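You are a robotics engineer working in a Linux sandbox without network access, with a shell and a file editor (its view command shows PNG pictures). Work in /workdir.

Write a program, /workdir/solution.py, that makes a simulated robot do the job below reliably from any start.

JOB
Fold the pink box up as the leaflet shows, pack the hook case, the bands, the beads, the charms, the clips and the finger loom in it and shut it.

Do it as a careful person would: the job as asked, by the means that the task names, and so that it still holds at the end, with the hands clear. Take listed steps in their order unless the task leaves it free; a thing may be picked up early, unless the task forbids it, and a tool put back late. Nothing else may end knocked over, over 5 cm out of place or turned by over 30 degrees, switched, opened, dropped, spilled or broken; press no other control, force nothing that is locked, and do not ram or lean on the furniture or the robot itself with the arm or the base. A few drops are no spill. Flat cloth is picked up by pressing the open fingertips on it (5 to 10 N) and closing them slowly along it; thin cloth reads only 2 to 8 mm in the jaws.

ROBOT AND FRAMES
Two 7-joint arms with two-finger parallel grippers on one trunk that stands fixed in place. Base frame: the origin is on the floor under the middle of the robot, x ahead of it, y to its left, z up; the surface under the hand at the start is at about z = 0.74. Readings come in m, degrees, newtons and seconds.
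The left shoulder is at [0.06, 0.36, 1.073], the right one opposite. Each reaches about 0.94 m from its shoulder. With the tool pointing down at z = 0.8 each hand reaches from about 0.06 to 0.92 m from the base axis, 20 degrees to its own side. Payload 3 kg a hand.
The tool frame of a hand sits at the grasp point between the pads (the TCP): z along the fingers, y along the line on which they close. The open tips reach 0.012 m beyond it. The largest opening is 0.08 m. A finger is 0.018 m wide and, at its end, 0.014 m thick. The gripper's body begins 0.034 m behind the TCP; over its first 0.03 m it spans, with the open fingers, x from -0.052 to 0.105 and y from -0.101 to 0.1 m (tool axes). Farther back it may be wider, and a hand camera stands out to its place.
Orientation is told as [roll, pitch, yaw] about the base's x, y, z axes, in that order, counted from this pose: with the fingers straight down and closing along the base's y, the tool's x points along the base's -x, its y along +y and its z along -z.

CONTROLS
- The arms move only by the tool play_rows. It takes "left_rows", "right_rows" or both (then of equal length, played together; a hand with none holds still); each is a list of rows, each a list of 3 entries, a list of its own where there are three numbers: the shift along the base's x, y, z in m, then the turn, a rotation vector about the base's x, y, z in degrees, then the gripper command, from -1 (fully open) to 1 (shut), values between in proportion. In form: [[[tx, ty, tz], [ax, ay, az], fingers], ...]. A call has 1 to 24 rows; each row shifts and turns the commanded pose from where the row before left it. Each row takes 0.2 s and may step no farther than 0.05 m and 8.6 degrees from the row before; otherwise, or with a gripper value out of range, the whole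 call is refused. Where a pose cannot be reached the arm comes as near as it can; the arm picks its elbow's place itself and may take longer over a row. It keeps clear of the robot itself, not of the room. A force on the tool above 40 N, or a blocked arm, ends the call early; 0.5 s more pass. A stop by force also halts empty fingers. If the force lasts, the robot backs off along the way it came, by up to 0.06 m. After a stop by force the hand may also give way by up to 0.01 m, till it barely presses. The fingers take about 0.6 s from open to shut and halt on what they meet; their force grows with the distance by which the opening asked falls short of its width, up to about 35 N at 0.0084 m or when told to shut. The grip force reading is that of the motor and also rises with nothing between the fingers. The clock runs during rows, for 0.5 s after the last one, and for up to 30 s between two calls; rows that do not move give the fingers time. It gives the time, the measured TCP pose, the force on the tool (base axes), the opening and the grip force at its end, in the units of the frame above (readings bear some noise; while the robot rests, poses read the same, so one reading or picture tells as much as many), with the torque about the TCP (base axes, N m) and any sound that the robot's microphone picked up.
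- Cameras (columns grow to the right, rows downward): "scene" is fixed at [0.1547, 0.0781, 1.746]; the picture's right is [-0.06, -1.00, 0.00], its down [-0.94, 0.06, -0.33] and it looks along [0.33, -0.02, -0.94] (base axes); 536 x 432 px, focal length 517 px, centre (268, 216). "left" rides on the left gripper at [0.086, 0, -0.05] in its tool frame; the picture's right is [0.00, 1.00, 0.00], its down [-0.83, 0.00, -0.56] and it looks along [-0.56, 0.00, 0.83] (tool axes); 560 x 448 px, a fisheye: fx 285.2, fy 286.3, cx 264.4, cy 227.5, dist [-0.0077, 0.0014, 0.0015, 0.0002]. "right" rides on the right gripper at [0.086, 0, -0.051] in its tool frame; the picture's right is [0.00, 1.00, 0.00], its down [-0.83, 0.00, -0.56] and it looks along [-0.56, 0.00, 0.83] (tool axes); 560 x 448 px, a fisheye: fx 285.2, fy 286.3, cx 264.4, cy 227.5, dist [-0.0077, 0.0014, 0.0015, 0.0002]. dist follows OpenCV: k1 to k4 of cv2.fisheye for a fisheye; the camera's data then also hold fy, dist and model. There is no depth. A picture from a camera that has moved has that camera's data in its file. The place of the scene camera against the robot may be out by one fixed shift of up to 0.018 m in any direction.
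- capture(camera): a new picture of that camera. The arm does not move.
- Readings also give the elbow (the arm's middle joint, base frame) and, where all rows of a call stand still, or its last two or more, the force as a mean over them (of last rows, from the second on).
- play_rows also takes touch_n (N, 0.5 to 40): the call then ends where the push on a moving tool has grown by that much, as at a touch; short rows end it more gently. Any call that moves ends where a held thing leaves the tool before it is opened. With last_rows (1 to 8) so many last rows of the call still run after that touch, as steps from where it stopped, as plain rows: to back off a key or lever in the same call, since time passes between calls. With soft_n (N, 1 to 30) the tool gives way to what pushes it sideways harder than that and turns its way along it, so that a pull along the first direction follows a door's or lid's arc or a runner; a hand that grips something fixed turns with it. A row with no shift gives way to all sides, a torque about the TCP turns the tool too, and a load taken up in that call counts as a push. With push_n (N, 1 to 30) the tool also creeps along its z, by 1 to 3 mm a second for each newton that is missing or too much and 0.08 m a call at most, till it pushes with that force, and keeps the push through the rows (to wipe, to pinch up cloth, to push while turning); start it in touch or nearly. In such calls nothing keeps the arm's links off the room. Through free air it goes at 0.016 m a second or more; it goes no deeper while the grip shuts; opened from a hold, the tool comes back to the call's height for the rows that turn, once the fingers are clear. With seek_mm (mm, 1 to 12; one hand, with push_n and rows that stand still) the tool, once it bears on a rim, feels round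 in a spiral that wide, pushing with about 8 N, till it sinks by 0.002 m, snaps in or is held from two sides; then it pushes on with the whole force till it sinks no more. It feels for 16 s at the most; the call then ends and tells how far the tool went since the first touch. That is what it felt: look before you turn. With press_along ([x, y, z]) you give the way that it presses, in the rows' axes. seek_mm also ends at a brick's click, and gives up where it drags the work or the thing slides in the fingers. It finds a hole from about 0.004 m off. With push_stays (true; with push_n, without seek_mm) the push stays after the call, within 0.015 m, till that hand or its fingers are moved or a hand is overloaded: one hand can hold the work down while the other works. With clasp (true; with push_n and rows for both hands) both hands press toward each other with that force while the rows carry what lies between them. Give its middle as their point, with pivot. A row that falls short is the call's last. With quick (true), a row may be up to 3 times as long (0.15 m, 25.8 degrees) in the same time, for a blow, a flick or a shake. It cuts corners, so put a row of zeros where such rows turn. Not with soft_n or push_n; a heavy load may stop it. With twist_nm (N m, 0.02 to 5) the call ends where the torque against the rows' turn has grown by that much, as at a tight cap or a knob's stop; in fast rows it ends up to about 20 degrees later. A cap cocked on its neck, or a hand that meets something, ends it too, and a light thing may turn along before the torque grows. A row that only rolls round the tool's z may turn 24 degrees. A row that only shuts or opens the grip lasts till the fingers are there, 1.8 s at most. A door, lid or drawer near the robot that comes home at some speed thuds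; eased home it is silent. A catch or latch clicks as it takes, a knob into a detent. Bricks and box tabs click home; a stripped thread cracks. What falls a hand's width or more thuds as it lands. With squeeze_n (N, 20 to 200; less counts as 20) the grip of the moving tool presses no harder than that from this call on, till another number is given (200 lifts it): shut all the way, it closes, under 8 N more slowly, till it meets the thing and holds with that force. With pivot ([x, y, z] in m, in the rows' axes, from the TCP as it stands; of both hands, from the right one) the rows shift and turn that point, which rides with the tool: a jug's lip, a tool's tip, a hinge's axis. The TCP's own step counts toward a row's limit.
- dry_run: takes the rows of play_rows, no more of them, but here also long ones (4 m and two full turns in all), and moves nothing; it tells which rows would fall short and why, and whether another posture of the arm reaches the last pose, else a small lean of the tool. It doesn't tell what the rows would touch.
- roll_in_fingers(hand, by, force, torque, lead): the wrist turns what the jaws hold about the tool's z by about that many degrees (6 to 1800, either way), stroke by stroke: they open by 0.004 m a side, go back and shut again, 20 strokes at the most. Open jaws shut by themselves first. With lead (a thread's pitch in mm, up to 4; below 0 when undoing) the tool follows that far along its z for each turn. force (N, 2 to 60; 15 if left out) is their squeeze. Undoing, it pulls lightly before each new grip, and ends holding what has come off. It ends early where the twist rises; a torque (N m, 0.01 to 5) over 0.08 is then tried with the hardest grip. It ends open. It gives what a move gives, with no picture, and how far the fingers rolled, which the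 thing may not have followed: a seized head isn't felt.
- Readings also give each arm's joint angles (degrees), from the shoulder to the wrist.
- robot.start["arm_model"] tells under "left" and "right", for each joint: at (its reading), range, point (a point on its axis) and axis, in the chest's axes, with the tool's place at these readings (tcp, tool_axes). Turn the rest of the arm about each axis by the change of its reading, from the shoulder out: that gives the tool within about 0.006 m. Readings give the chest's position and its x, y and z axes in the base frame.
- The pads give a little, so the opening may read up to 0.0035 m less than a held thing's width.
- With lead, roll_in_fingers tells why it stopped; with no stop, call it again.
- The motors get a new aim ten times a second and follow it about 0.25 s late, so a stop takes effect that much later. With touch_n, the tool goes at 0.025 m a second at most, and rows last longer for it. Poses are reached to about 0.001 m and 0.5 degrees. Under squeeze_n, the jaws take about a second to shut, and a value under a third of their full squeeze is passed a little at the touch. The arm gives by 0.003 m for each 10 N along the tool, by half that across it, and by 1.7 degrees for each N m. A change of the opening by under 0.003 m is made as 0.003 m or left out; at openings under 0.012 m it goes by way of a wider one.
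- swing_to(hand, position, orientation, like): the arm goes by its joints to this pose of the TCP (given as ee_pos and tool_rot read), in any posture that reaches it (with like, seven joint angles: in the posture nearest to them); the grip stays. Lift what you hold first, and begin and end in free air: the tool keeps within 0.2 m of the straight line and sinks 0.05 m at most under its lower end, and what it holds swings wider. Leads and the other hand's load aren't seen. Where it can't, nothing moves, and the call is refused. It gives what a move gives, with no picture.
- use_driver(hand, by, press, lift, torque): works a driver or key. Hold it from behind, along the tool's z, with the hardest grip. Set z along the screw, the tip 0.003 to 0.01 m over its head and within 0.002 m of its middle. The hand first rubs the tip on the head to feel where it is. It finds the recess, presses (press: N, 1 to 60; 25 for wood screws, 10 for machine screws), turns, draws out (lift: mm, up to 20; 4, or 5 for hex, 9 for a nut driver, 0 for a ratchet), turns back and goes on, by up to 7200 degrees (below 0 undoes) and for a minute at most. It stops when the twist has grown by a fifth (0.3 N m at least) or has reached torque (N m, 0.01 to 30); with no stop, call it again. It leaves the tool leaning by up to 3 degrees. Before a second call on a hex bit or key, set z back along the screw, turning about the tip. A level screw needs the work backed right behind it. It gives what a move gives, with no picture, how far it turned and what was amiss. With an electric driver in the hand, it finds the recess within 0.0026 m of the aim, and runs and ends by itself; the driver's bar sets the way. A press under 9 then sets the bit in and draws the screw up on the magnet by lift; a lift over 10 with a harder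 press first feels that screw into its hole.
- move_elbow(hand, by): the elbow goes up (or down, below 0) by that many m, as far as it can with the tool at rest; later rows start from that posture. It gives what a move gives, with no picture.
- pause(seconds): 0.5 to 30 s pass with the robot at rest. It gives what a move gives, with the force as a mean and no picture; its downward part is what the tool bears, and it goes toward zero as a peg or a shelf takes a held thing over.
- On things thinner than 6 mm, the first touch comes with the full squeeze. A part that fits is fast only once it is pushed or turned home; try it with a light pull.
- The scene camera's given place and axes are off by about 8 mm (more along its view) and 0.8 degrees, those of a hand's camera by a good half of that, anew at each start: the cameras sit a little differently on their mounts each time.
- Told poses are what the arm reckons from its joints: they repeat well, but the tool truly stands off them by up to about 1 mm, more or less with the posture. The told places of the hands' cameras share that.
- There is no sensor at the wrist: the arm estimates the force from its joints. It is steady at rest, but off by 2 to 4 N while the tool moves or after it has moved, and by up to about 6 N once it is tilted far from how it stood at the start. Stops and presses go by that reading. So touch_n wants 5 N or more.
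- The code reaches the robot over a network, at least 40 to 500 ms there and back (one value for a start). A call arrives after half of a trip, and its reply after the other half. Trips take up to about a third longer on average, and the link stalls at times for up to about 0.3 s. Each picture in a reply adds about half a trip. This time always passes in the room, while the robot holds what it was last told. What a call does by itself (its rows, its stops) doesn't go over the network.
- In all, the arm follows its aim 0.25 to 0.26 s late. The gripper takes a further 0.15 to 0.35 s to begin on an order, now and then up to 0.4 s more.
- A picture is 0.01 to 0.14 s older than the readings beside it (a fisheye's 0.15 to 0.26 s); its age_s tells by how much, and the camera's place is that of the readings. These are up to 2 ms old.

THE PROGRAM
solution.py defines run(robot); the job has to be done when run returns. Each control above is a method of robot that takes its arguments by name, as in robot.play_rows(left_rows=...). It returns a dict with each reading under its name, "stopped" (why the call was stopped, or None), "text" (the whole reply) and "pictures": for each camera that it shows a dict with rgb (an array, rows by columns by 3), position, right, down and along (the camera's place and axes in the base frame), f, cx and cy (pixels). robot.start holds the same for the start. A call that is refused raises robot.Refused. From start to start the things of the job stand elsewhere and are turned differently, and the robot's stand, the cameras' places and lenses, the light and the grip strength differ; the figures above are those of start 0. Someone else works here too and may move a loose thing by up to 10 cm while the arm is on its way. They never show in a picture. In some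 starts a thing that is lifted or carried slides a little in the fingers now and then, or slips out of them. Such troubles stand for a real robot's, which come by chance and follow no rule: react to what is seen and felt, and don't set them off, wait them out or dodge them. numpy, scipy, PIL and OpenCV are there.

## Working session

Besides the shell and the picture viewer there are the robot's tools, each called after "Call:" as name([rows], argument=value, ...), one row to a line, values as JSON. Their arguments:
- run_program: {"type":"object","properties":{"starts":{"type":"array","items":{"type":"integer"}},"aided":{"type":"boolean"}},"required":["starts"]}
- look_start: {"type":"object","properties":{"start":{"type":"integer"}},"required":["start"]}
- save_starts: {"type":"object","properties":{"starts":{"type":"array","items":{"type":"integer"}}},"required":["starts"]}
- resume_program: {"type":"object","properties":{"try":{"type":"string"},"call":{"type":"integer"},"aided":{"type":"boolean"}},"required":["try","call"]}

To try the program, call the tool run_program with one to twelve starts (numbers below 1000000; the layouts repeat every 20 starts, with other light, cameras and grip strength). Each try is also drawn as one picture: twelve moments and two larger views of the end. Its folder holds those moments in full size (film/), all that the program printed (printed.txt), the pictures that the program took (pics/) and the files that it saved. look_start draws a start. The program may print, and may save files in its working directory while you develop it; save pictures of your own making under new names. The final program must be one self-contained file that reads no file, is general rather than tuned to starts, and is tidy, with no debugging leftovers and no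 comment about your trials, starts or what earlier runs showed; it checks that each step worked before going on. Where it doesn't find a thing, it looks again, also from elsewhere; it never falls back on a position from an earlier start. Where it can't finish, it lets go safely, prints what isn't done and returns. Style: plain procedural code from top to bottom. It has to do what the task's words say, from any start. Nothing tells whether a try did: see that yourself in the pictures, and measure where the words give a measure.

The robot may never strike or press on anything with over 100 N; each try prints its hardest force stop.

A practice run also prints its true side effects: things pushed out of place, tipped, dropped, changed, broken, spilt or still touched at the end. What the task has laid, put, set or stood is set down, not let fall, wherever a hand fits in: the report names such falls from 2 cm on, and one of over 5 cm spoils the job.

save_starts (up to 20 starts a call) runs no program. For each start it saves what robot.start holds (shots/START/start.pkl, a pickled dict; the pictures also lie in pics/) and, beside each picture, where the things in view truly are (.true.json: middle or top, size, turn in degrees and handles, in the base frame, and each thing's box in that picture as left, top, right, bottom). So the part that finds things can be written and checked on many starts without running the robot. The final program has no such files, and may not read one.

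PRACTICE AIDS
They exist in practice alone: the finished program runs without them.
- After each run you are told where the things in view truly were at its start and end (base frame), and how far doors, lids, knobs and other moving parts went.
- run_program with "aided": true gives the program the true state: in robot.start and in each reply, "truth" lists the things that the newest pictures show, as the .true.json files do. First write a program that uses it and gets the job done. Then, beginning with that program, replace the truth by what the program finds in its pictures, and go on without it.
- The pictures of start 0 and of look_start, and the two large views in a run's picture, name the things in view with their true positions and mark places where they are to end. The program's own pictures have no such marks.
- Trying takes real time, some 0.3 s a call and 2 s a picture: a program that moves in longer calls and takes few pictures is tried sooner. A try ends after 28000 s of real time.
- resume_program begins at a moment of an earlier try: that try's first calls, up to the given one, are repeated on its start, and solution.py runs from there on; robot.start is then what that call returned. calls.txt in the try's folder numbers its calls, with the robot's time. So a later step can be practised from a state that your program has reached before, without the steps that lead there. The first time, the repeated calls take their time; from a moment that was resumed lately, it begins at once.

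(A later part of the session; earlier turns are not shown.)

View /workdir/view/sheet_scene0.png

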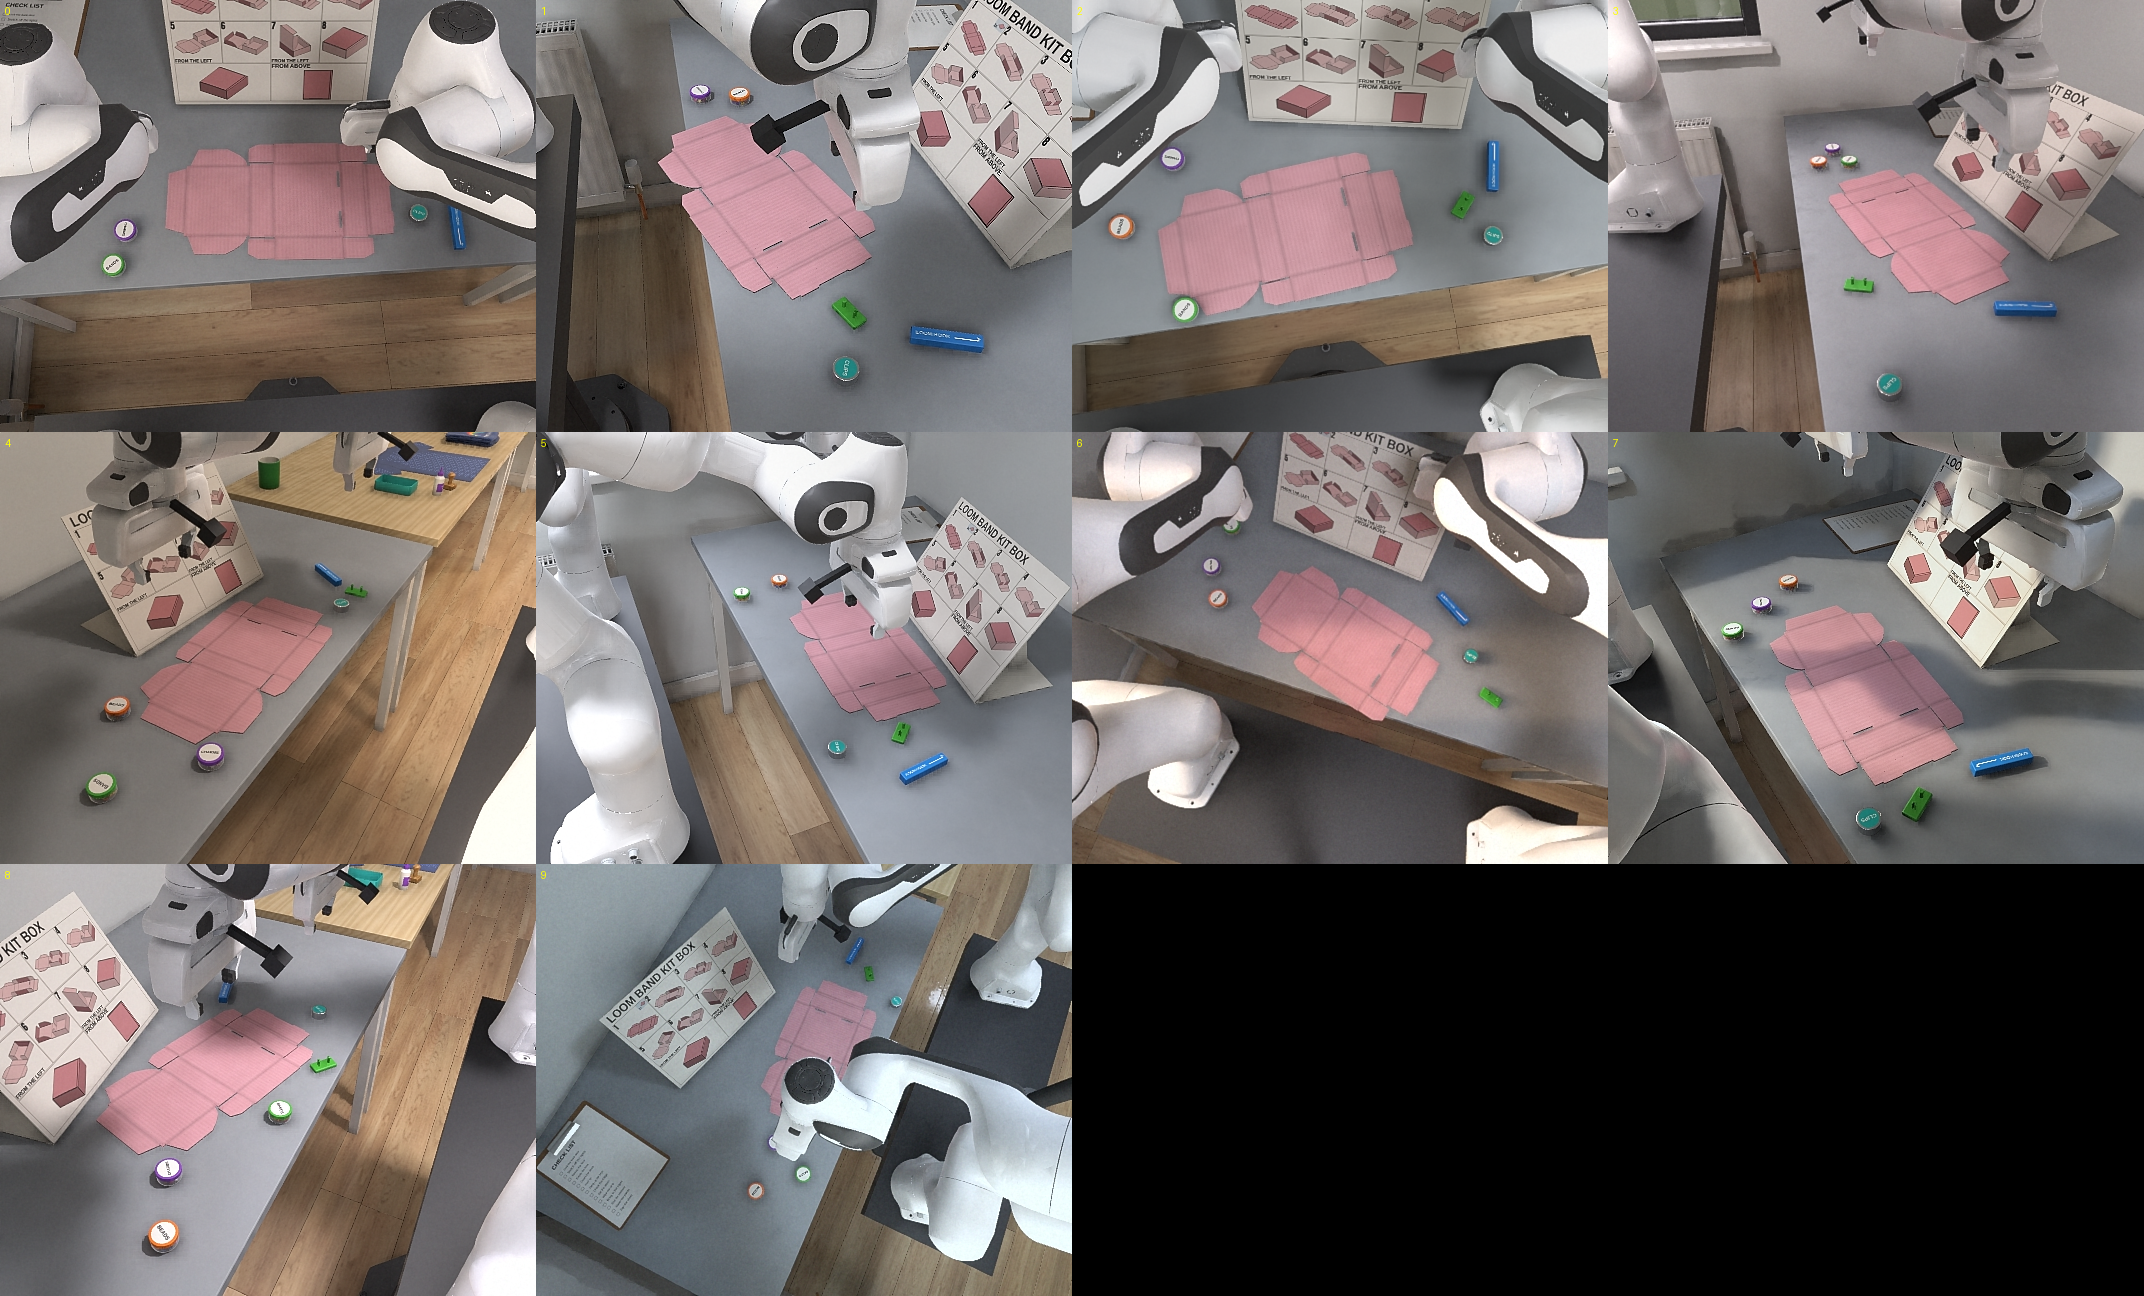

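View /workdir/view/sheet_scene1.png

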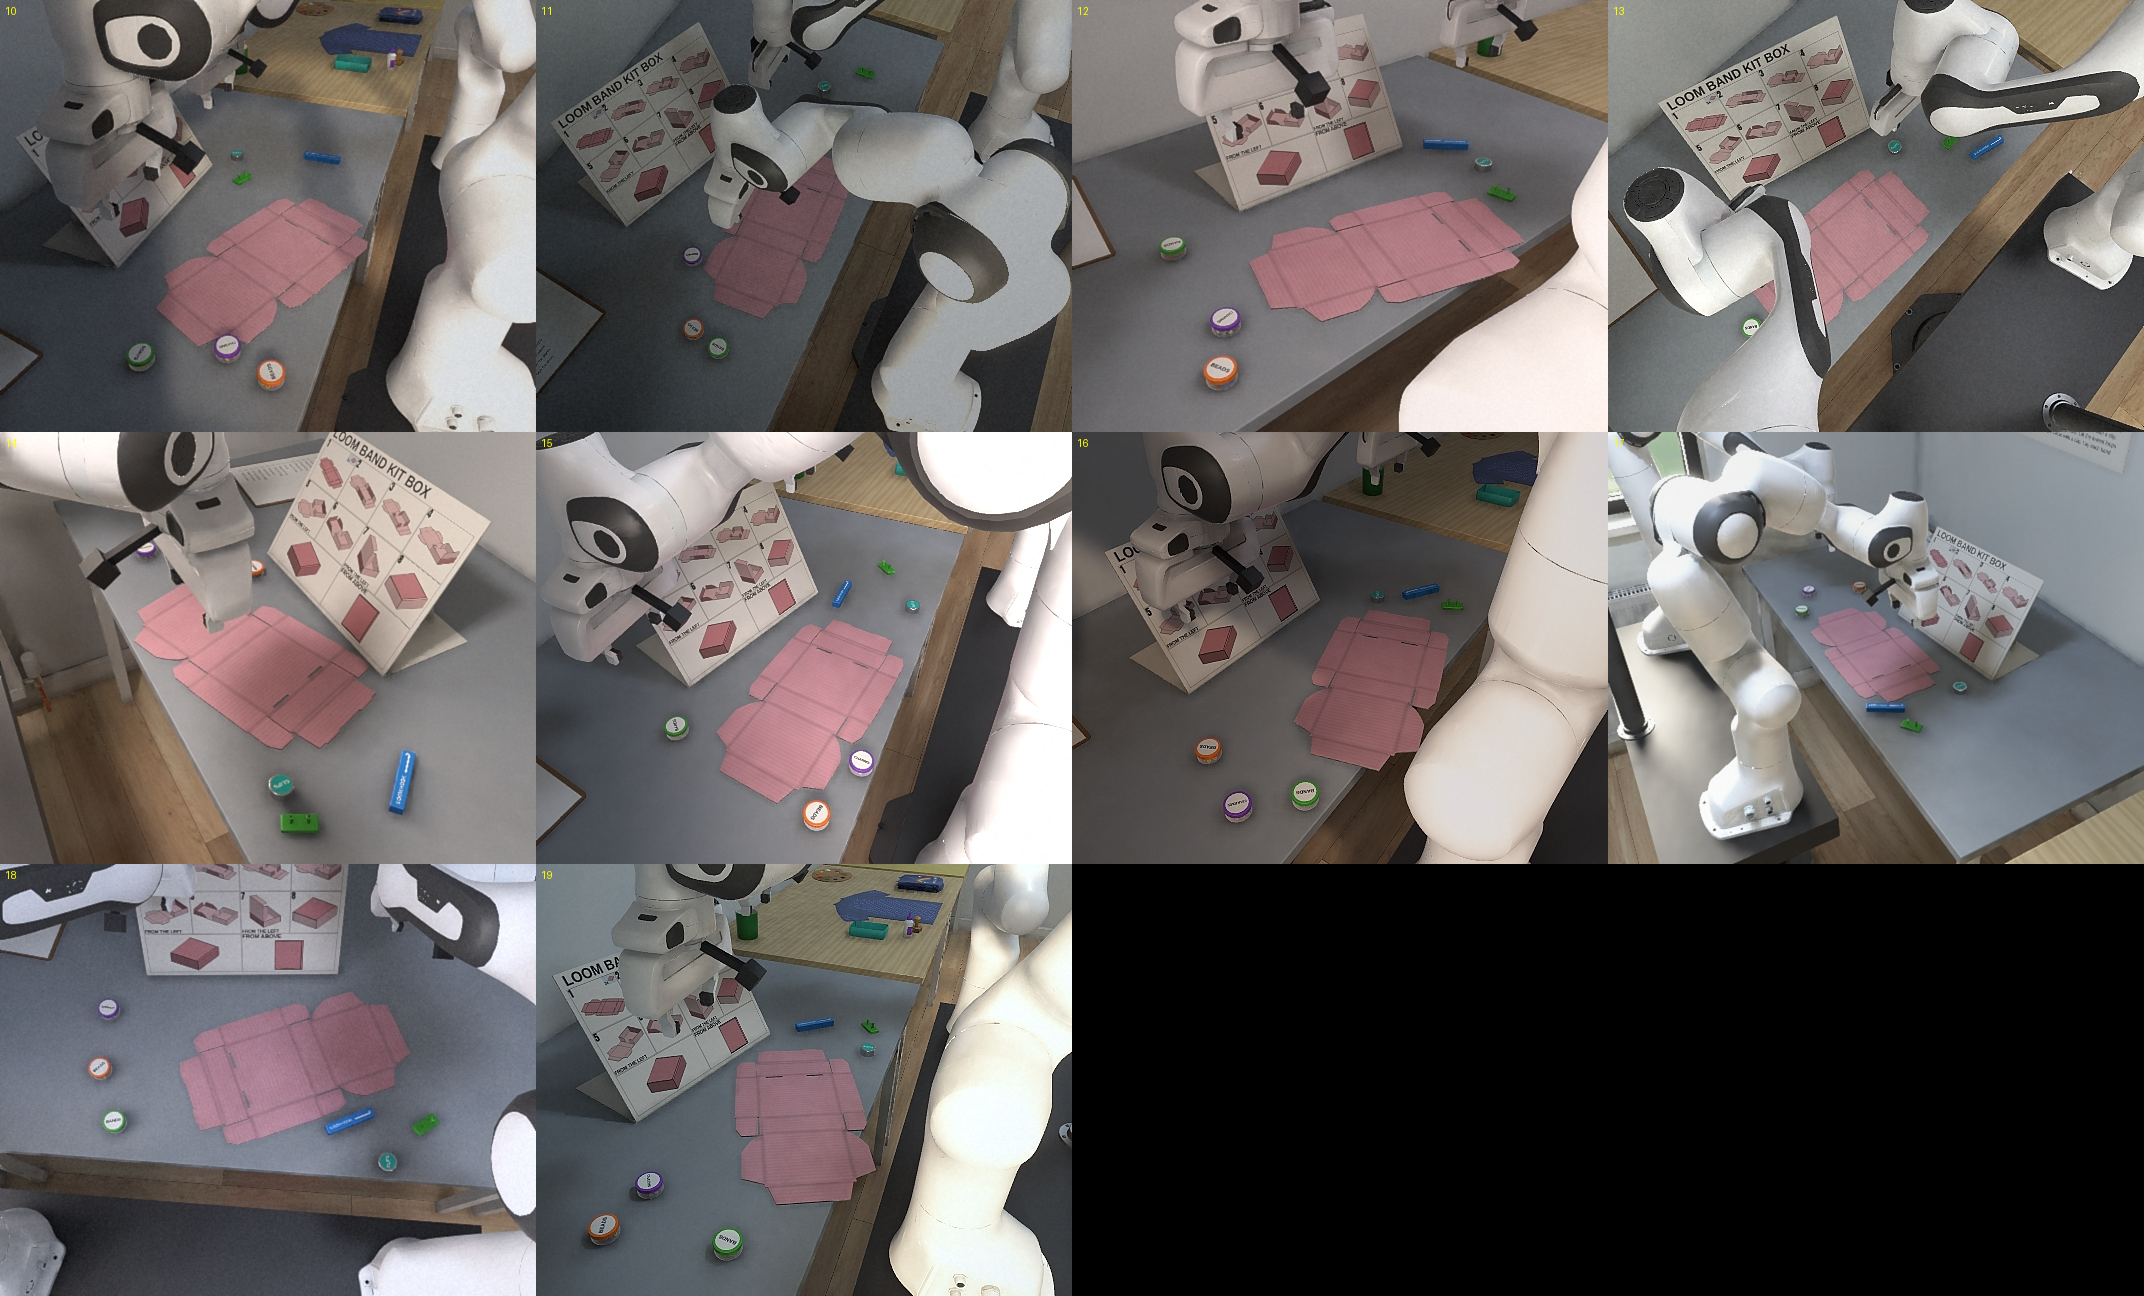

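```bash
cd /workdir; cat > solution.py <<'E'
import numpy as np, json, os, pickle
from scipy.spatial.transform import Rotation as Rot
R0=np.diag([-1.,1.,-1.])
def rot(rpy): return Rot.from_euler('xyz',rpy,degrees=True).as_matrix()@R0
def run(robot):
    print(os.getcwd(), os.listdir('.'))
    print([m for m in dir(robot) if not m.startswith('__')])
    st=robot.start
    print(json.dumps(st.get('truth')))
    cur={h:[np.array(st[h+'_ee_pos']),rot(st[h+'_tool_rot'])] for h in ('left','right')}
    def go(h,p,R,g=-1):
        p=np.array(p,float)
        d=p-cur[h][0]; rv=Rot.from_matrix(R@cur[h][1].T).as_rotvec(degrees=True)
        n=int(max(np.linalg.norm(d)/0.045,np.linalg.norm(rv)/8))+1
        r=robot.play_rows(**{h+'_rows':[[list(d/n),list(rv/n),g]]*n})
        cur[h]=[p,R]
        print(r['text']); print(r.keys(), r['pictures'].keys())
        return r
    go('left',[0.45,0.5,1.05],rot([0,0,0]))
    go('right',[0.62,-0.1,0.93],rot([0,-15,-11]))
    r=robot.capture(camera='right'); print(r['text']); print(r.keys())
    go('right',[0.66,-0.05,0.99],rot([0,-15,-11]))
    r=robot.capture(camera='right')
    go('right',[0.64,-0.24,0.99],rot([0,-15,-11]))
    r=robot.capture(camera='right')
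    go('right',[0.62,-0.05,0.90],rot([0,-15,-11]))
    r=robot.capture(camera='right')
    go('right',[0.60,-0.24,0.90],rot([0,-15,-11]))
    r=robot.capture(camera='right')
    go('right',[0.45,-0.1,0.88],rot([0,25,5]))
    r=robot.capture(camera='right')
    go('right',[0.45,0.1,0.88],rot([0,25,5]))
    r=robot.capture(camera='right')
    go('right',[0.45,0.0,0.98],rot([0,25,5]))
    r=robot.capture(camera='right')
    print(json.dumps(r.get('truth')))
    r=robot.capture(camera='scene')
E
```

```text
(no output)
```

Call:
run_program(starts=[2], aided=true)

```text
start 2: the program ran to its end; ended at 18 s after 18 calls; force stops 0; side effects: none; picture: runs/003_start2/film.png
truly, at the start (base frame, m): pink box middle [0.435, -0.028, 0.741], turned 5.0 degrees; hook case middle [0.502, -0.383, 0.748], turned -13.0 degrees; pink box inside top [0.434, -0.026, 0.743], turned 5.0 degrees; bands middle [0.314, 0.225, 0.75], turned -45.0 degrees; beads middle [0.484, 0.33, 0.75], turned -19.0 degrees; charms middle [0.604, 0.226, 0.75], turned 70.0 degrees; clips middle [0.367, -0.353, 0.748], turned -118.0 degrees; finger loom middle [0.435, -0.312, 0.751], turned -40.0 degrees; pink box right lid wing middle [0.513, 0.168, 0.741], turned to 0.0 degrees (shut 90.0, open 0.0); pink box right back ear middle [0.531, 0.075, 0.741], turned to 0.0 degrees (shut 90.0, open 0.0); leaflet middle [0.721, -0.151, 0.873], turned -101.0 degrees; pink box right side middle [0.539, -0.019, 0.741], turned to -0.0 degrees (shut 90.0, open 0.0); pink box inner wall middle [0.447, -0.176, 0.741], turned to 0.0 degrees (shut 90.0, open 0.0); pink box lid middle [0.419, 0.157, 0.741], turned to -0.0 degrees (shut 90.0, open 0.0); pink box back wall middle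 [0.427, 0.067, 0.741], turned to -0.0 degrees (shut 90.0, open 0.0); pink box wall top middle [0.445, -0.15, 0.741], turned to -0.0 degrees (shut 90.0, open 0.0)
truly, at the end (base frame, m): pink box middle [0.435, -0.028, 0.741], turned 5.0 degrees; hook case middle [0.502, -0.383, 0.748], turned -13.0 degrees; pink box inside top [0.434, -0.026, 0.743], turned 5.0 degrees; bands middle [0.314, 0.225, 0.75], turned -45.0 degrees; beads middle [0.484, 0.33, 0.75], turned -19.0 degrees; charms middle [0.604, 0.226, 0.75], turned 70.0 degrees; clips middle [0.367, -0.353, 0.748], turned -118.0 degrees; finger loom middle [0.435, -0.312, 0.751], turned -40.0 degrees; pink box back wall middle [0.427, 0.067, 0.741], turned to -0.0 degrees (shut 90.0, open 0.0); pink box right side middle [0.539, -0.019, 0.741], turned to -0.0 degrees (shut 90.0, open 0.0); pink box right back ear middle [0.531, 0.075, 0.741], turned to 0.0 degrees (shut 90.0, open 0.0); pink box front wall middle [0.443, -0.123, 0.741], turned to -0.0 degrees (shut 90.0, open 0.0); pink box left side middle [0.33, -0.037, 0.741], turned to -0.0 degrees (shut 90.0, open 0.0); pink box left back ear middle [0.322, 0.058, 0.741], turned to 0.0 degrees (shut 90.0, open 0.0); pink box wall top middle [0.445, -0.15, 0.741], turned to -0.0 degrees (shut 90.0, open 0.0); pink box right front ear middle [0.548, -0.116, 0.741], turned to -0.0 degrees (shut 90.0, open 0.0)
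truly, parts that move: pink box right lid wing turns from 90 (shut) to 0 (open) degrees: 0 at the start, 0 to 0 on the way, 0 at the end; pink box right back ear turns from 90 (shut) to 0 (open) degrees: 0 at the start, 0 to 0 on the way, 0 at the end; pink box right side turns from 90 (shut) to 0 (open) degrees: -0 at the start, -0 to -0 on the way, -0 at the end; pink box inner wall turns from 90 (shut) to 0 (open) degrees: 0 at the start, 0 to 0 on the way, 0 at the end; pink box lid turns from 90 (shut) to 0 (open) degrees: -0 at the start, -0 to -0 on the way, -0 at the end; pink box back wall turns from 90 (shut) to 0 (open) degrees: -0 at the start, -0 to -0 on the way, -0 at the end; pink box wall top turns from 90 (shut) to 0 (open) degrees: -0 at the start, -0 to -0 on the way, -0 at the end; pink box right front ear turns from 90 (shut) to 0 (open) degrees: -0 at the start, -0 to -0 on the way, -0 at the end
ame": "hook case", "centre": [0.502, -0.383, 0.748], "size": [0.1, 0.02, 0.017], "yaw": -13.0, "tilt": 0, "foot_top_z": [0.74, 0.757]}, {"name": "pink box inside", "top": [0.434, -0.026, 0.743], "size": [0.136, 0.106], "yaw": 5.0}, {"name": "bands", "centre": [0.314, 0.225, 0.75], "size": [0.043, 0.043, 0.021], "yaw": -45.0, "tilt": 0, "foot_top_z": [0.74, 0.761]}, {"name": "beads", "centre": [0.484, 0.33, 0.75], "size": [0.043, 0.043, 0.021], "yaw": -19.0, "tilt": 0, "foot_top_z": [0.74, 0.761]}, {"name": "charms", "centre": [0.604, 0.226, 0.75], "size": [0.043, 0.043, 0.021], "yaw": 70.0, "tilt": 0, "foot_top_z": [0.74, 0.761]}, {"name": "clips", "centre": [0.367, -0.353, 0.748], "size": [0.036, 0.036, 0.017], "yaw": -118.0, "tilt": 0, "foot_top_z": [0.74, 0.757]}, {"name": "finger loom", "centre": [0.435, -0.312, 0.751], "size": [0.052, 0.026, 0.023],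 "yaw": -40.0, "tilt": 0, "foot_top_z": [0.74, 0.763]}, {"name": "pink box back wall", "centre": [0.427, 0.067, 0.741], "moves": "turns", "axis": [1.0, 0.09, 0.0], "pivot": [0.429, 0.043, 0.741], "now": -0.0, "shut_open": [90.0, 0.0]}, {"name": "pink box right side", "centre": [0.539, -0.019, 0.741], "moves": "turns", "axis": [0.09, -1.0, 0.0], "pivot": [0.516, -0.021, 0.741], "now": -0.0, "shut_open": [90.0, 0.0]}, {"name": "pink box right back ear", "centre": [0.531, 0.075, 0.741], "handles": [[0.525, 0.095, 0.741]], "moves": "turns", "axis": [1.0, 0.09, 0.0], "pivot": [0.534, 0.049, 0.741], "now": 0.0, "shut_open": [90.0, 0.0]}, {"name": "pink box front wall", "centre": [0.443, -0.123, 0.741], "moves": "turns", "axis": [-1.0, -0.09, 0.0], "pivot": [0.441, -0.099, 0.741], "now": -0.0, "shut_open": [90.0, 0.0]}, {"name": "pink box left side", "centre": [0.33, -0.037, 0.741], "moves": "turns", "axis": [-0.09, 1.0, 0.0], "pivot": [0.353, -0.035, 0.741], "now": -0.0, "shut_open": [90.0, 0.0]}, {"name": "pink box left back ear", "centre": [0.322, 0.058, 0.741], "handles": [[0.33, 0.078, 0.741]], "moves": "turns", "axis": [1.0, 0.09, 0.0], "pivot": [0.323, 0.031, 0.741], "now": 0.0, "shut_open": [90.0, 0.0]}, {"name": "pink box wall top", "centre": [0.445, -0.15, 0.741], "moves": "turns", "axis": [-1.0, -0.09, 0.0], "pivot": [0.445, -0.146, 0.741], "now": -0.0, "shut_open": [90.0, 0.0]}, {"name": "pink box right front ear", "centre": [0.548, -0.116, 0.741], "handles": [[0.545, -0.139, 0.741]], "moves": "turns", "axis": [-1.0, -0.09, 0.0], "pivot": [0.546, -0.087, 0.741], "now": -0.0, "shut_open": [90.0, 0.0]}]
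```

```bash
cd /workdir; ls -R runs/003_start2 | head -80; cut -c1-600 runs/003_start2/printed.txt | head -60; cat runs/003_start2/calls.txt | cut -c1-200
```

```text
runs/003_start2:
calls.txt
film
film.png
pics
printed.txt
solution.py

runs/003_start2/film:
00_0s.png
01_0s.png
02_5s.png
03_5s.png
04_11s.png
05_11s.png
06_16s.png
07_16s.png
08_18s.png
09_18s.png
10_18s.png
11_18s.png

runs/003_start2/pics:
000_left.json
000_left.png
000_right.json
000_right.png
000_scene.json
000_scene.png
004_right.json
004_right.png
006_right.json
006_right.png
008_right.json
008_right.png
010_right.json
010_right.png
013_right.json
013_right.png
015_right.json
015_right.png
018_right.json
018_right.png
020_right.json
020_right.png
021_scene.json
021_scene.png
/workdir/runs/003_start2 ['.link', 'solution.py', 'printed.txt', 'pics']
['Refused', '_answer', '_n', 'start']
[{"name": "pink box", "centre": [0.435, -0.028, 0.741], "size": [0.163, 0.143, 0.003], "yaw": 5.0, "tilt": 0, "foot_top_z": [0.74, 0.743]}, {"name": "hook case", "centre": [0.502, -0.383, 0.748], "size": [0.1, 0.02, 0.017], "yaw": -13.0, "tilt": 0, "foot_top_z": [0.74, 0.757]}, {"name": "pink box inside", "top": [0.434, -0.026, 0.743], "size": [0.136, 0.106], "yaw": 5.0}, {"name": "bands", "centre": [0.314, 0.225, 0.75], "size": [0.043, 0.043, 0.021], "yaw": -45.0, "tilt": 0, "foot_top_z": [0.74, 0.761]}, {"name": "beads", "centre": [0.484, 0.33, 0.75], "size": [0.043, 0.043, 0.021], "yaw": -1
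time: 3.2
left_ee_pos: [0.4509, 0.4992, 1.0504]
left_tool_rot: [0.0, 0.0, 0.0]
left_wrist_force: [0.4, -0.2, 0.2]
left_wrist_torque: [0.09, 0.08, -0.03]
left_finger_gap: 0.0799
left_gripper_force: 0.1
left_joint angles: [-1.9, -22.7, -16.9, 144.5, -7.6, 57.5, -13.5]
left_elbow: [0.0099, 0.382, 1.3949]
right_ee_pos: [0.5581, -0.3508, 1.0241]
right_tool_rot: [0.0, 0.0, 0.0]
right_wrist_force: [-0.8, -0.7, 1.5]
right_wrist_torque: [0.06, -0.15, -0.02]
right_finger_gap: 0.0799
right_gripper_force: 0.2
right_joint angles: [0.7, -5.2, 0.4, 132.1, 0.1, 53.2, 1.0]
right_elbow: [0.1131, -0.3589, 1.3951]
left joints allow a turn about the tool's z of: [240.0, -140.0]
chest position: [0.0002, 0.0, 1.073]
chest axes: [[1.0, 0.0, 0.0], [0.0, 1.0, 0.0], [0.0, 0.0, 1.0]]
dict_keys(['stopped', 'text', 'time', 'left_ee_pos', 'left_tool_rot', 'left_wrist_force', 'left_wrist_torque', 'left_finger_gap', 'left_gripper_force', 'left_joint angles', 'left_elbow', 'right_ee_pos', 'right_tool_rot', 'right_wrist_force', 'right_wrist_torque', 'right_finger_gap', 'right_gripper_force', 'right_joint angles', 'right_elbow', "left joints allow a turn about the tool's z of", 'chest position', 'chest axes', 'truth', 'pictures']) dict_keys([])
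time: 5.4
left_ee_pos: [0.4505, 0.4994, 1.0506]
left_tool_rot: [0.0, 0.0, 0.0]
left_wrist_force: [-0.7, 0.6, 1.7]
left_wrist_torque: [0.03, -0.03, 0.06]
left_finger_gap: 0.0799
left_gripper_force: 0.1
left_joint angles: [-2.0, -22.7, -16.9, 144.6, -7.6, 57.5, -13.5]
left_elbow: [0.0099, 0.382, 1.3949]
right_ee_pos: [0.6202, -0.0991, 0.9295]
right_tool_rot: [0.0, -15.0, -11.0]
right_wrist_force: [0.0, 1.0, 0.3]
right_wrist_torque: [-0.16, -0.11, -0.09]
right_finger_gap: 0.0799
right_gripper_force: 0.1
right_joint angles: [18.5, 18.0, 7.4, 120.5, -21.8, 31.2, 54.0]
right_elbow: [0.223, -0.2941, 1.3482]
right joints allow a turn about the tool's z of: [70.0, -280.0]
chest position: [0.0002, 0.0, 1.073]
chest axes: [[1.0, 0.0002, 0.0001], [-0.0002, 1.0, 0.0001], [-0.0001, -0.0001, 1.0]]
dict_keys(['stopped', 'text', 'time', 'left_ee_pos', 'left_tool_rot', 'left_wrist_force', 'left_wrist_torque', 'left_finger_gap', 'left_gripper_force', 'left_joint angles', 'left_elbow', 'right_ee_pos', 'right_tool_rot', 'right_wrist_force', 'right_wrist_torque', 'right_finger_gap', 'right_gripper_force', 'right_joint angles', 'right_elbow', "right joints allow a turn about the tool's z of", 'chest position', 'chest axes', 'truth', 'pictures']) dict_keys([])
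taken
dict_keys(['stopped', 'text', 'taken', 'truth', 'pictures'])
time: 6.7
left_ee_pos: [0.4506, 0.4994, 1.0506]
left_tool_rot: [0.0, 0.0, 0.0]
left_wrist_force: [0.5, 0.3, 1.3]
left_wrist_torque: [0.02, 0.05, 0.06]
left_finger_gap: 0.0799
left_gripper_force: 0.0
left_joint angles: [-2.0, -22.7, -16.9, 144.6, -7.7, 57.5, -13.5]
left_elbow: [0.0099, 0.382, 1.3949]
right_ee_pos: [0.6604, -0.0502, 0.9894]
right_tool_rot: [-0.2, -14.8, -11.0]
right_wrist_force: [0.5, -0.1, -0.8]
right_wrist_torque: [0.05, 0.15, -0.17]
1 3.2 s play_rows
2 5.4 s play_rows
3 5.6 s capture
4 6.7 s play_rows
5 6.8 s capture
6 8.5 s play_rows
7 8.7 s capture
8 10.4 s play_rows
9 10.5 s capture
10 12.2 s play_rows
11 12.4 s capture
12 14.3 s play_rows
13 14.4 s capture
14 16.1 s play_rows
15 16.3 s capture
16 17.8 s play_rows
17 18.0 s capture
18 18.2 s capture
```

View /workdir/runs/003_start2/film.png

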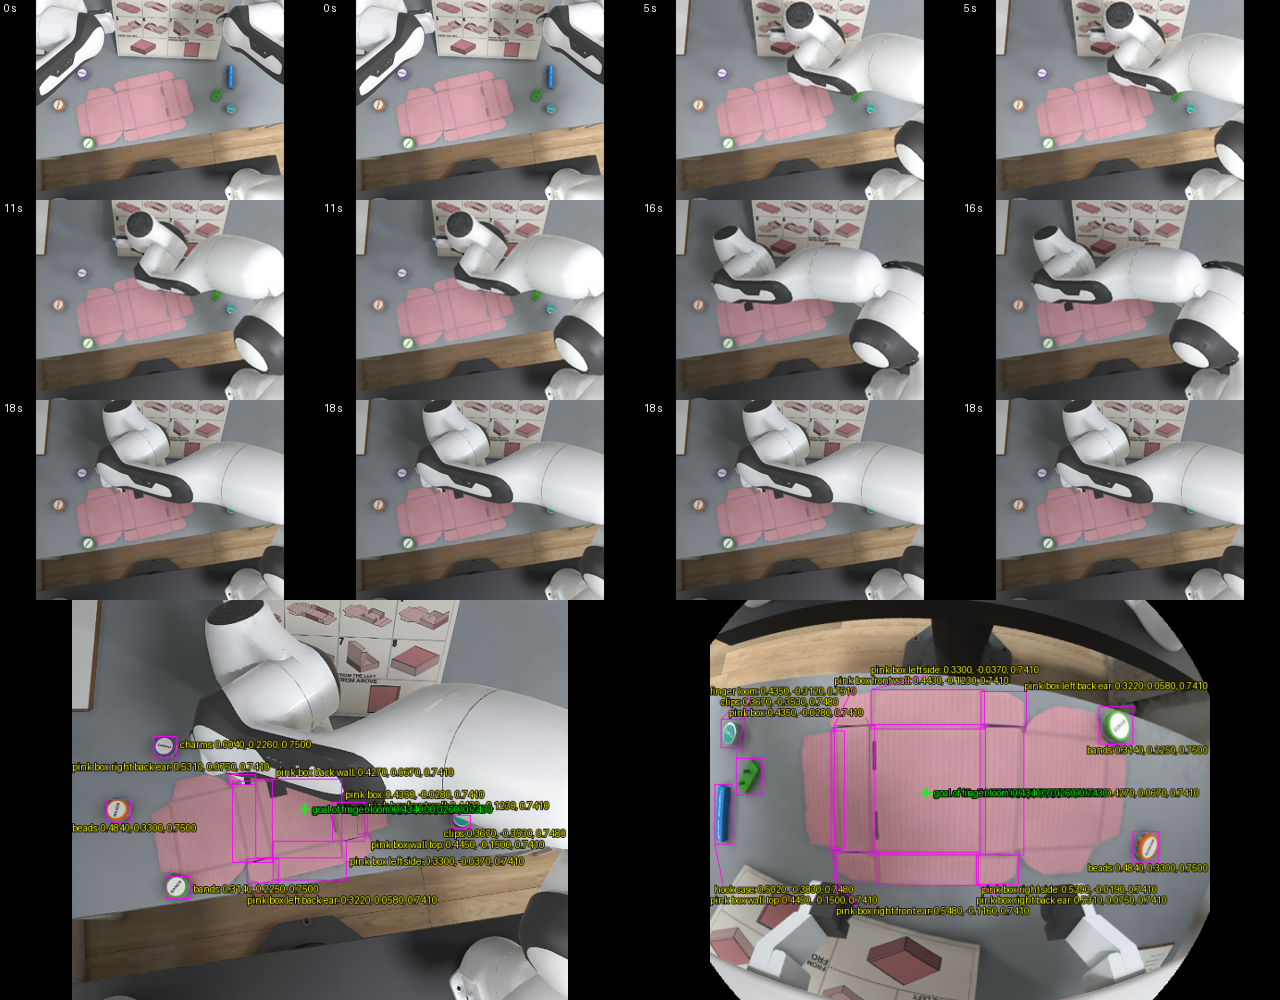

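```bash
cd /workdir; python3 -c "
from PIL import Image
ims=[Image.open(f'runs/003_start2/pics/{n}_right.png').rotate(180).resize((1120,896),Image.LANCZOS) for n in ['006','008','010','013']]
im=Image.new('RGB',(2240,1792))
for i,p in enumerate(ims): im.paste(p,((i%2)*1120,(i//2)*896))
im.save('view/a.png')
"
```

```text
(no output)
```

View /workdir/view/a.png

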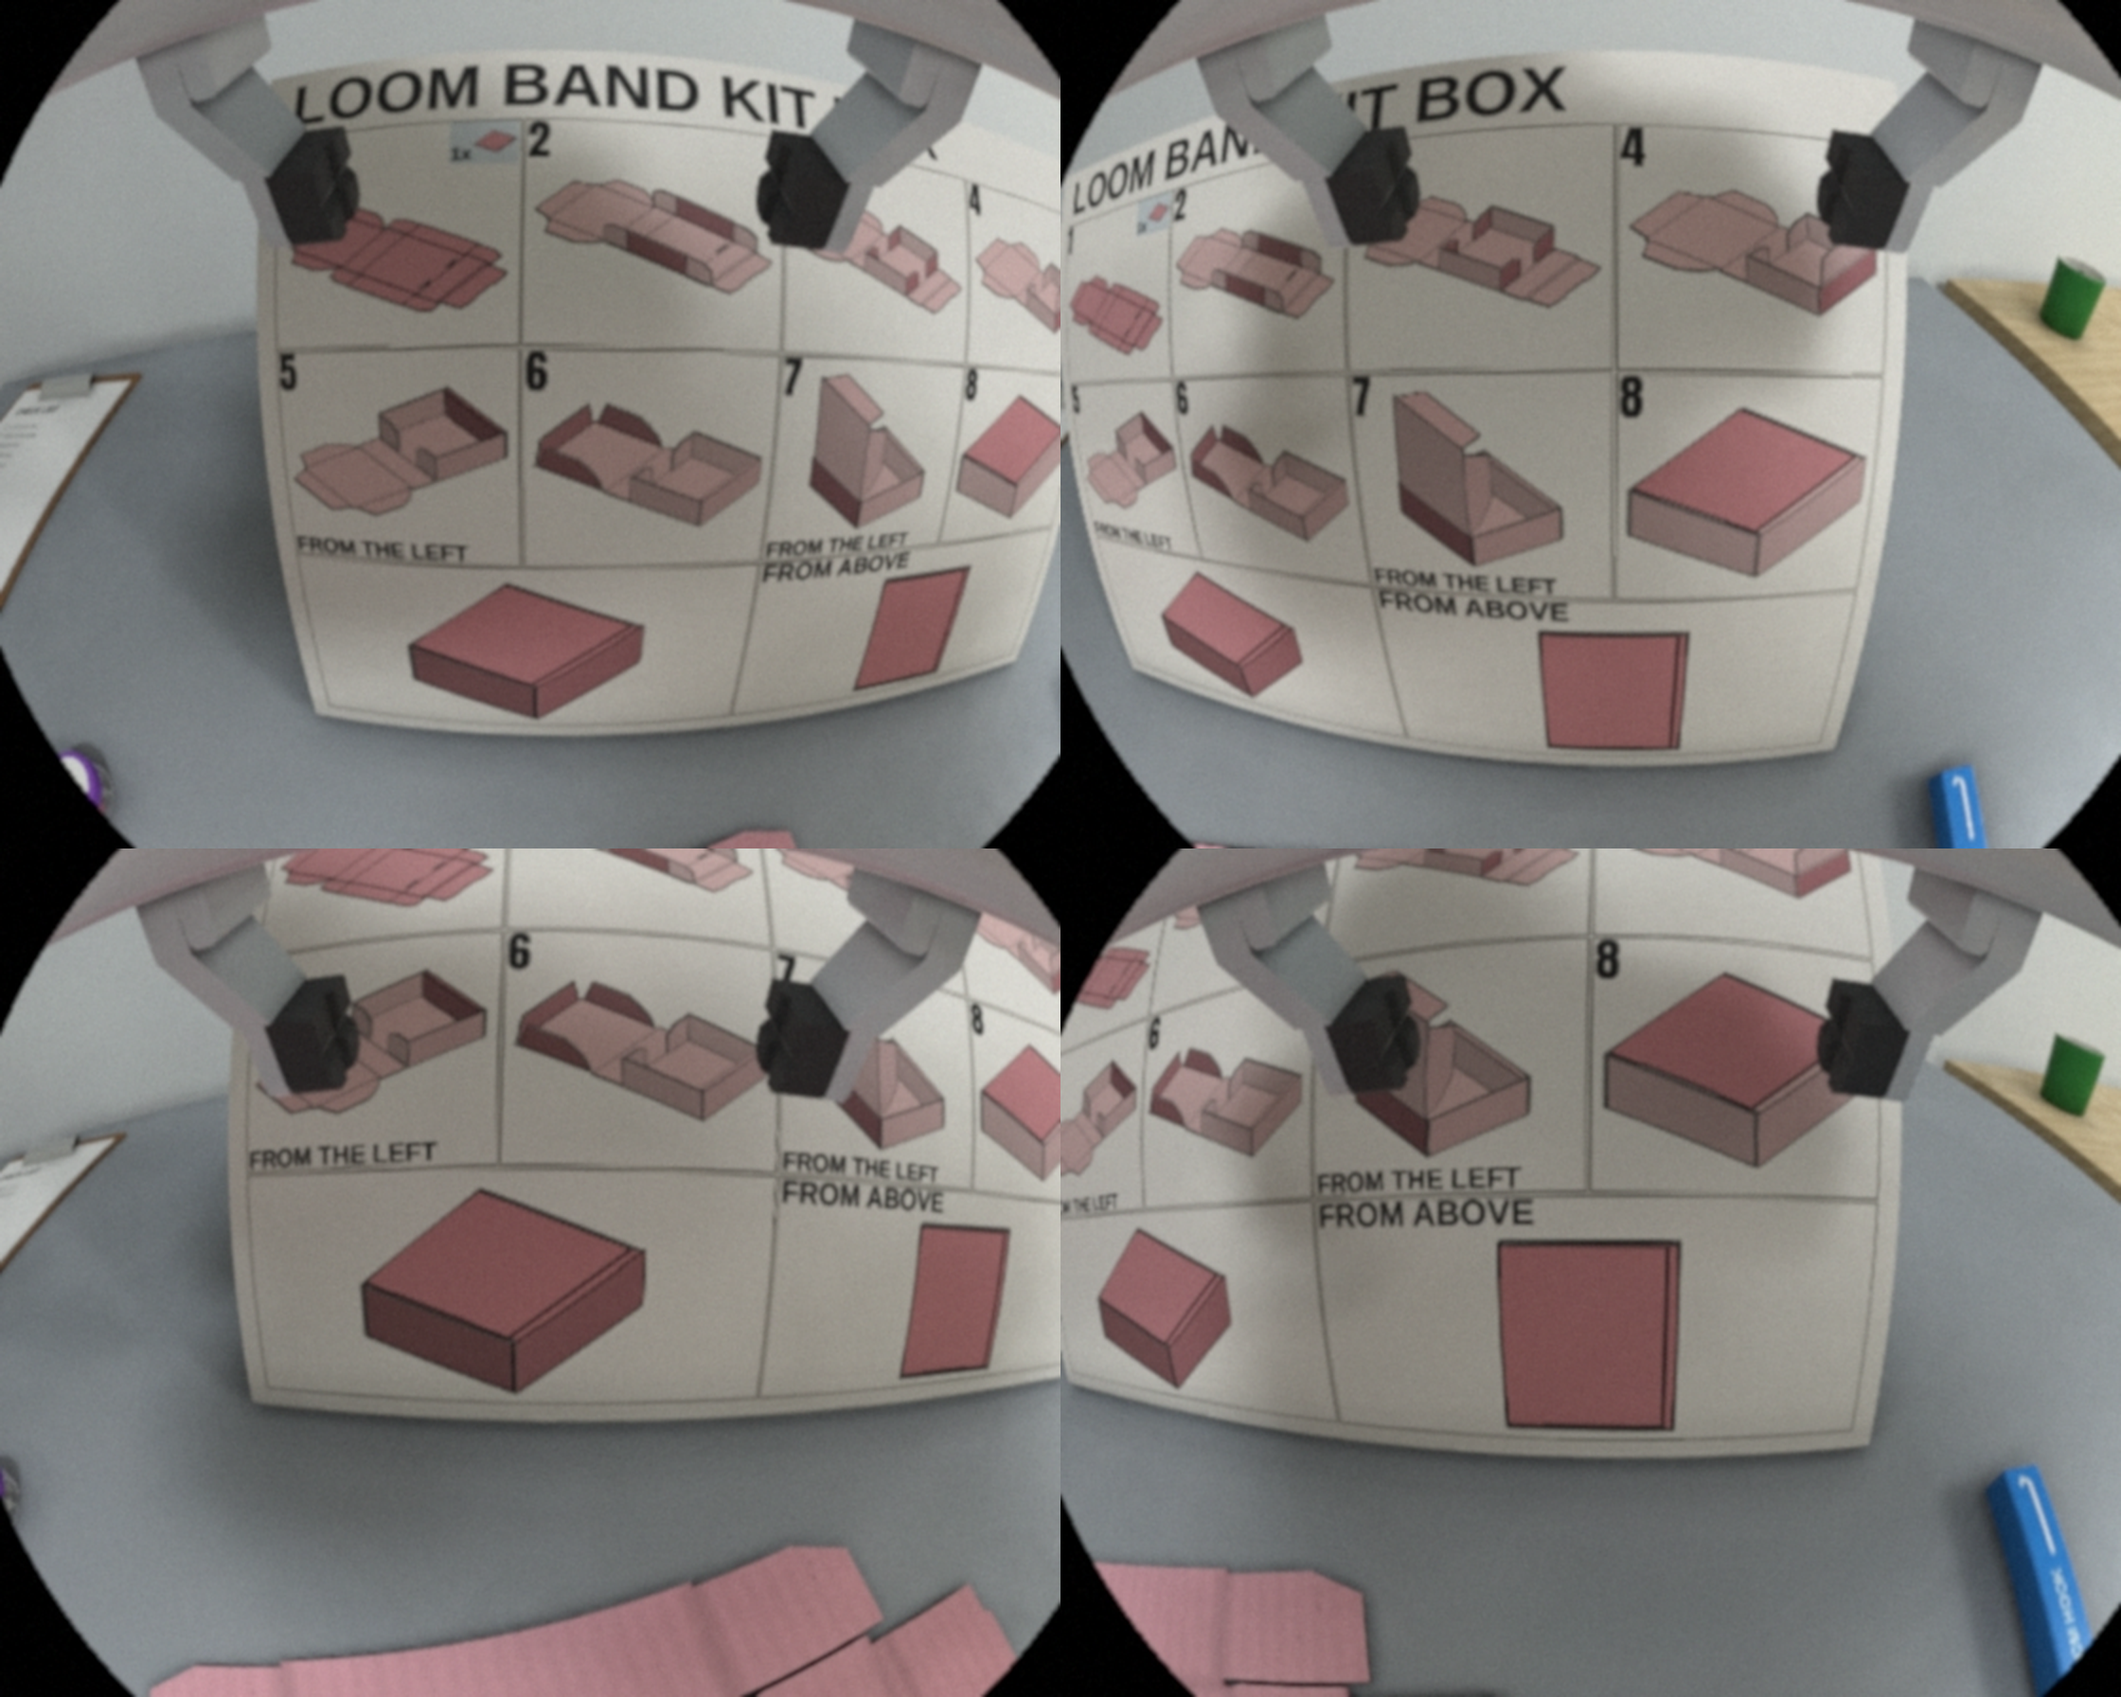

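```bash
cd /workdir; cat > dev/util.py <<'E'
import numpy as np, json, cv2
from PIL import Image
def load(path):
    c=json.load(open(path+'.json')); c={k:(np.array(v) if isinstance(v,list) else v) for k,v in c.items()}
    c['rgb']=np.array(Image.open(path+'.png').convert('RGB')); return c
def project(c,P):
    d=np.asarray(P,float)-c['position']
    x,y,z=d@c['right'],d@c['down'],d@c['along']
    if c.get('model')=='fisheye':
        r=np.hypot(x,y)+1e-12; th=np.arctan2(r,z); k=c['dist']
        td=th*(1+k[0]*th**2+k[1]*th**4+k[2]*th**6+k[3]*th**8)
        return np.stack([c['f']*td*x/r+c['cx'],c['fy']*td*y/r+c['cy']],-1)
    return np.stack([c['f']*x/z+c['cx'],c['f']*y/z+c['cy']],-1)
def rectify(c,o,yaw,xr,yr,res,z):
    a=np.radians(yaw); ex=np.array([np.cos(a),np.sin(a),0]); ey=np.array([-np.sin(a),np.cos(a),0])
    X,Y=np.meshgrid(np.arange(xr[1],xr[0],-res),np.arange(yr[1],yr[0],-res),indexing='ij')
    P=np.array([o[0],o[1],z])+X[...,None]*ex+Y[...,None]*ey
    uv=project(c,P).astype(np.float32)
    return cv2.remap(c['rgb'],uv[...,0],uv[...,1],cv2.INTER_CUBIC)
E
python3 -c "
import sys; sys.path.insert(0,'dev')
from util import *
ims=[]
for n in ['015','018']:
    c=load(f'runs/003_start2/pics/{n}_right')
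    im=rectify(c,[0.435,-0.028],5,[-0.15,0.15],[-0.2,0.32],0.00027,0.743)
    ims.append(im)
im=np.vstack(ims).astype(float)
im=np.clip((im-60)*1.6,0,255).astype(np.uint8)
Image.fromarray(im).save('view/a.png')
"
python3 - <<'E'
import json,glob,numpy as np
from collections import defaultdict
D=defaultdict(list)
for k in range(20):
    T={}
    for cam in ['scene','left','right']:
        for t in json.load(open(f'/workdir/shots/{k}/pics/000_{cam}.true.json'))['things']: T[t['name']]=t
    b=T['pink box']; a=np.radians(b['yaw']); R=np.array([[np.cos(a),np.sin(a),0],[-np.sin(a),np.cos(a),0],[0,0,1]])
    for n,t in T.items():
        if 'pivot' in t:
            o=np.array(b['centre'])
            h=t.get('handles',[[np.nan]*3])[0]
            D[n].append(np.r_[R@(t['centre']-o),R@(t['pivot']-o),R@t['axis'],R@(h-o)])
np.set_printoptions(precision=1,suppress=True,linewidth=200)
for n,v in D.items(): print(n,len(v),np.mean(v,0)*1000, np.nanmax(np.std(v,0)[:6])*1000)
E
```

```text
pink box wall top 13 [    0.2  -122.2     0.      0.4  -118.8     0.  -1000.3    -1.1     0.      nan     nan     nan] 0.6996597102462438
pink box inner wall 15 [    0.2  -148.8     0.      0.4  -125.7     0.  -1000.     -1.4     0.      0.4  -163.8     0. ] 0.8571402642008696
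pink box front wall 10 [    0.2   -95.4     0.      0.2   -71.7     0.  -1000.3    -1.9     0.      nan     nan     nan] 0.7277741148901917
pink box lid flap 17 [  -0.2  270.6    0.    -0.1  251.6    0.  1000.5    0.5    0.    -0.1  282.6    0. ] 1.4830182818799142
pink box left front ear 8 [ -104.7   -97.5     0.   -105.5   -68.4     0.  -1001.4    -0.2     0.    -94.9  -120.4     0. ] 0.8999554536944837
pink box right front ear 13 [ 105.2  -97.5    0.   105.9  -68.3    0.  -999.4   -1.1    0.   101.1 -120.2    0. ] 0.706189871641558
pink box lid 19 [  -0.   185.3    0.    -0.1  118.4    0.  1000.7    0.5    0.     nan    nan    nan] 0.9256949055534198
pink box left side 3 [-105.     0.2    0.   -81.1   -0.     0.    -0.1 1001.6    0.     nan    nan    nan] 0.3719745041491
pink box right lid wing 16 [   94.7   188.3     0.     77.    185.5     0.      0.5 -1000.5     0.    108.    199.2     0. ] 0.9324792690713012
pink box right back ear 11 [ 105.1   94.7    0.   105.9   68.4    0.  1000.1   -0.4    0.   100.8  114.8    0. ] 0.5354859738627022
pink box right side 5 [  104.9     0.1     0.     81.4     0.      0.      2.4 -1001.9     0.      nan     nan     nan] 0.5877318128713147
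pink box back wall 8 [   0.1   95.3    0.     0.1   71.6    0.  1001.7   -0.2    0.     nan    nan    nan] 0.4289936821066511
pink box left lid wing 11 [ -95.   188.     0.   -77.4  185.2    0.    -1.  1001.5    0.  -108.3  198.8    0. ] 0.9245765349927619
pink box left back ear 3 [-104.6   94.8    0.  -105.5   68.6    0.  1000.2   -2.1    0.   -95.3  115.     0. ] 1.0746144207706096
```

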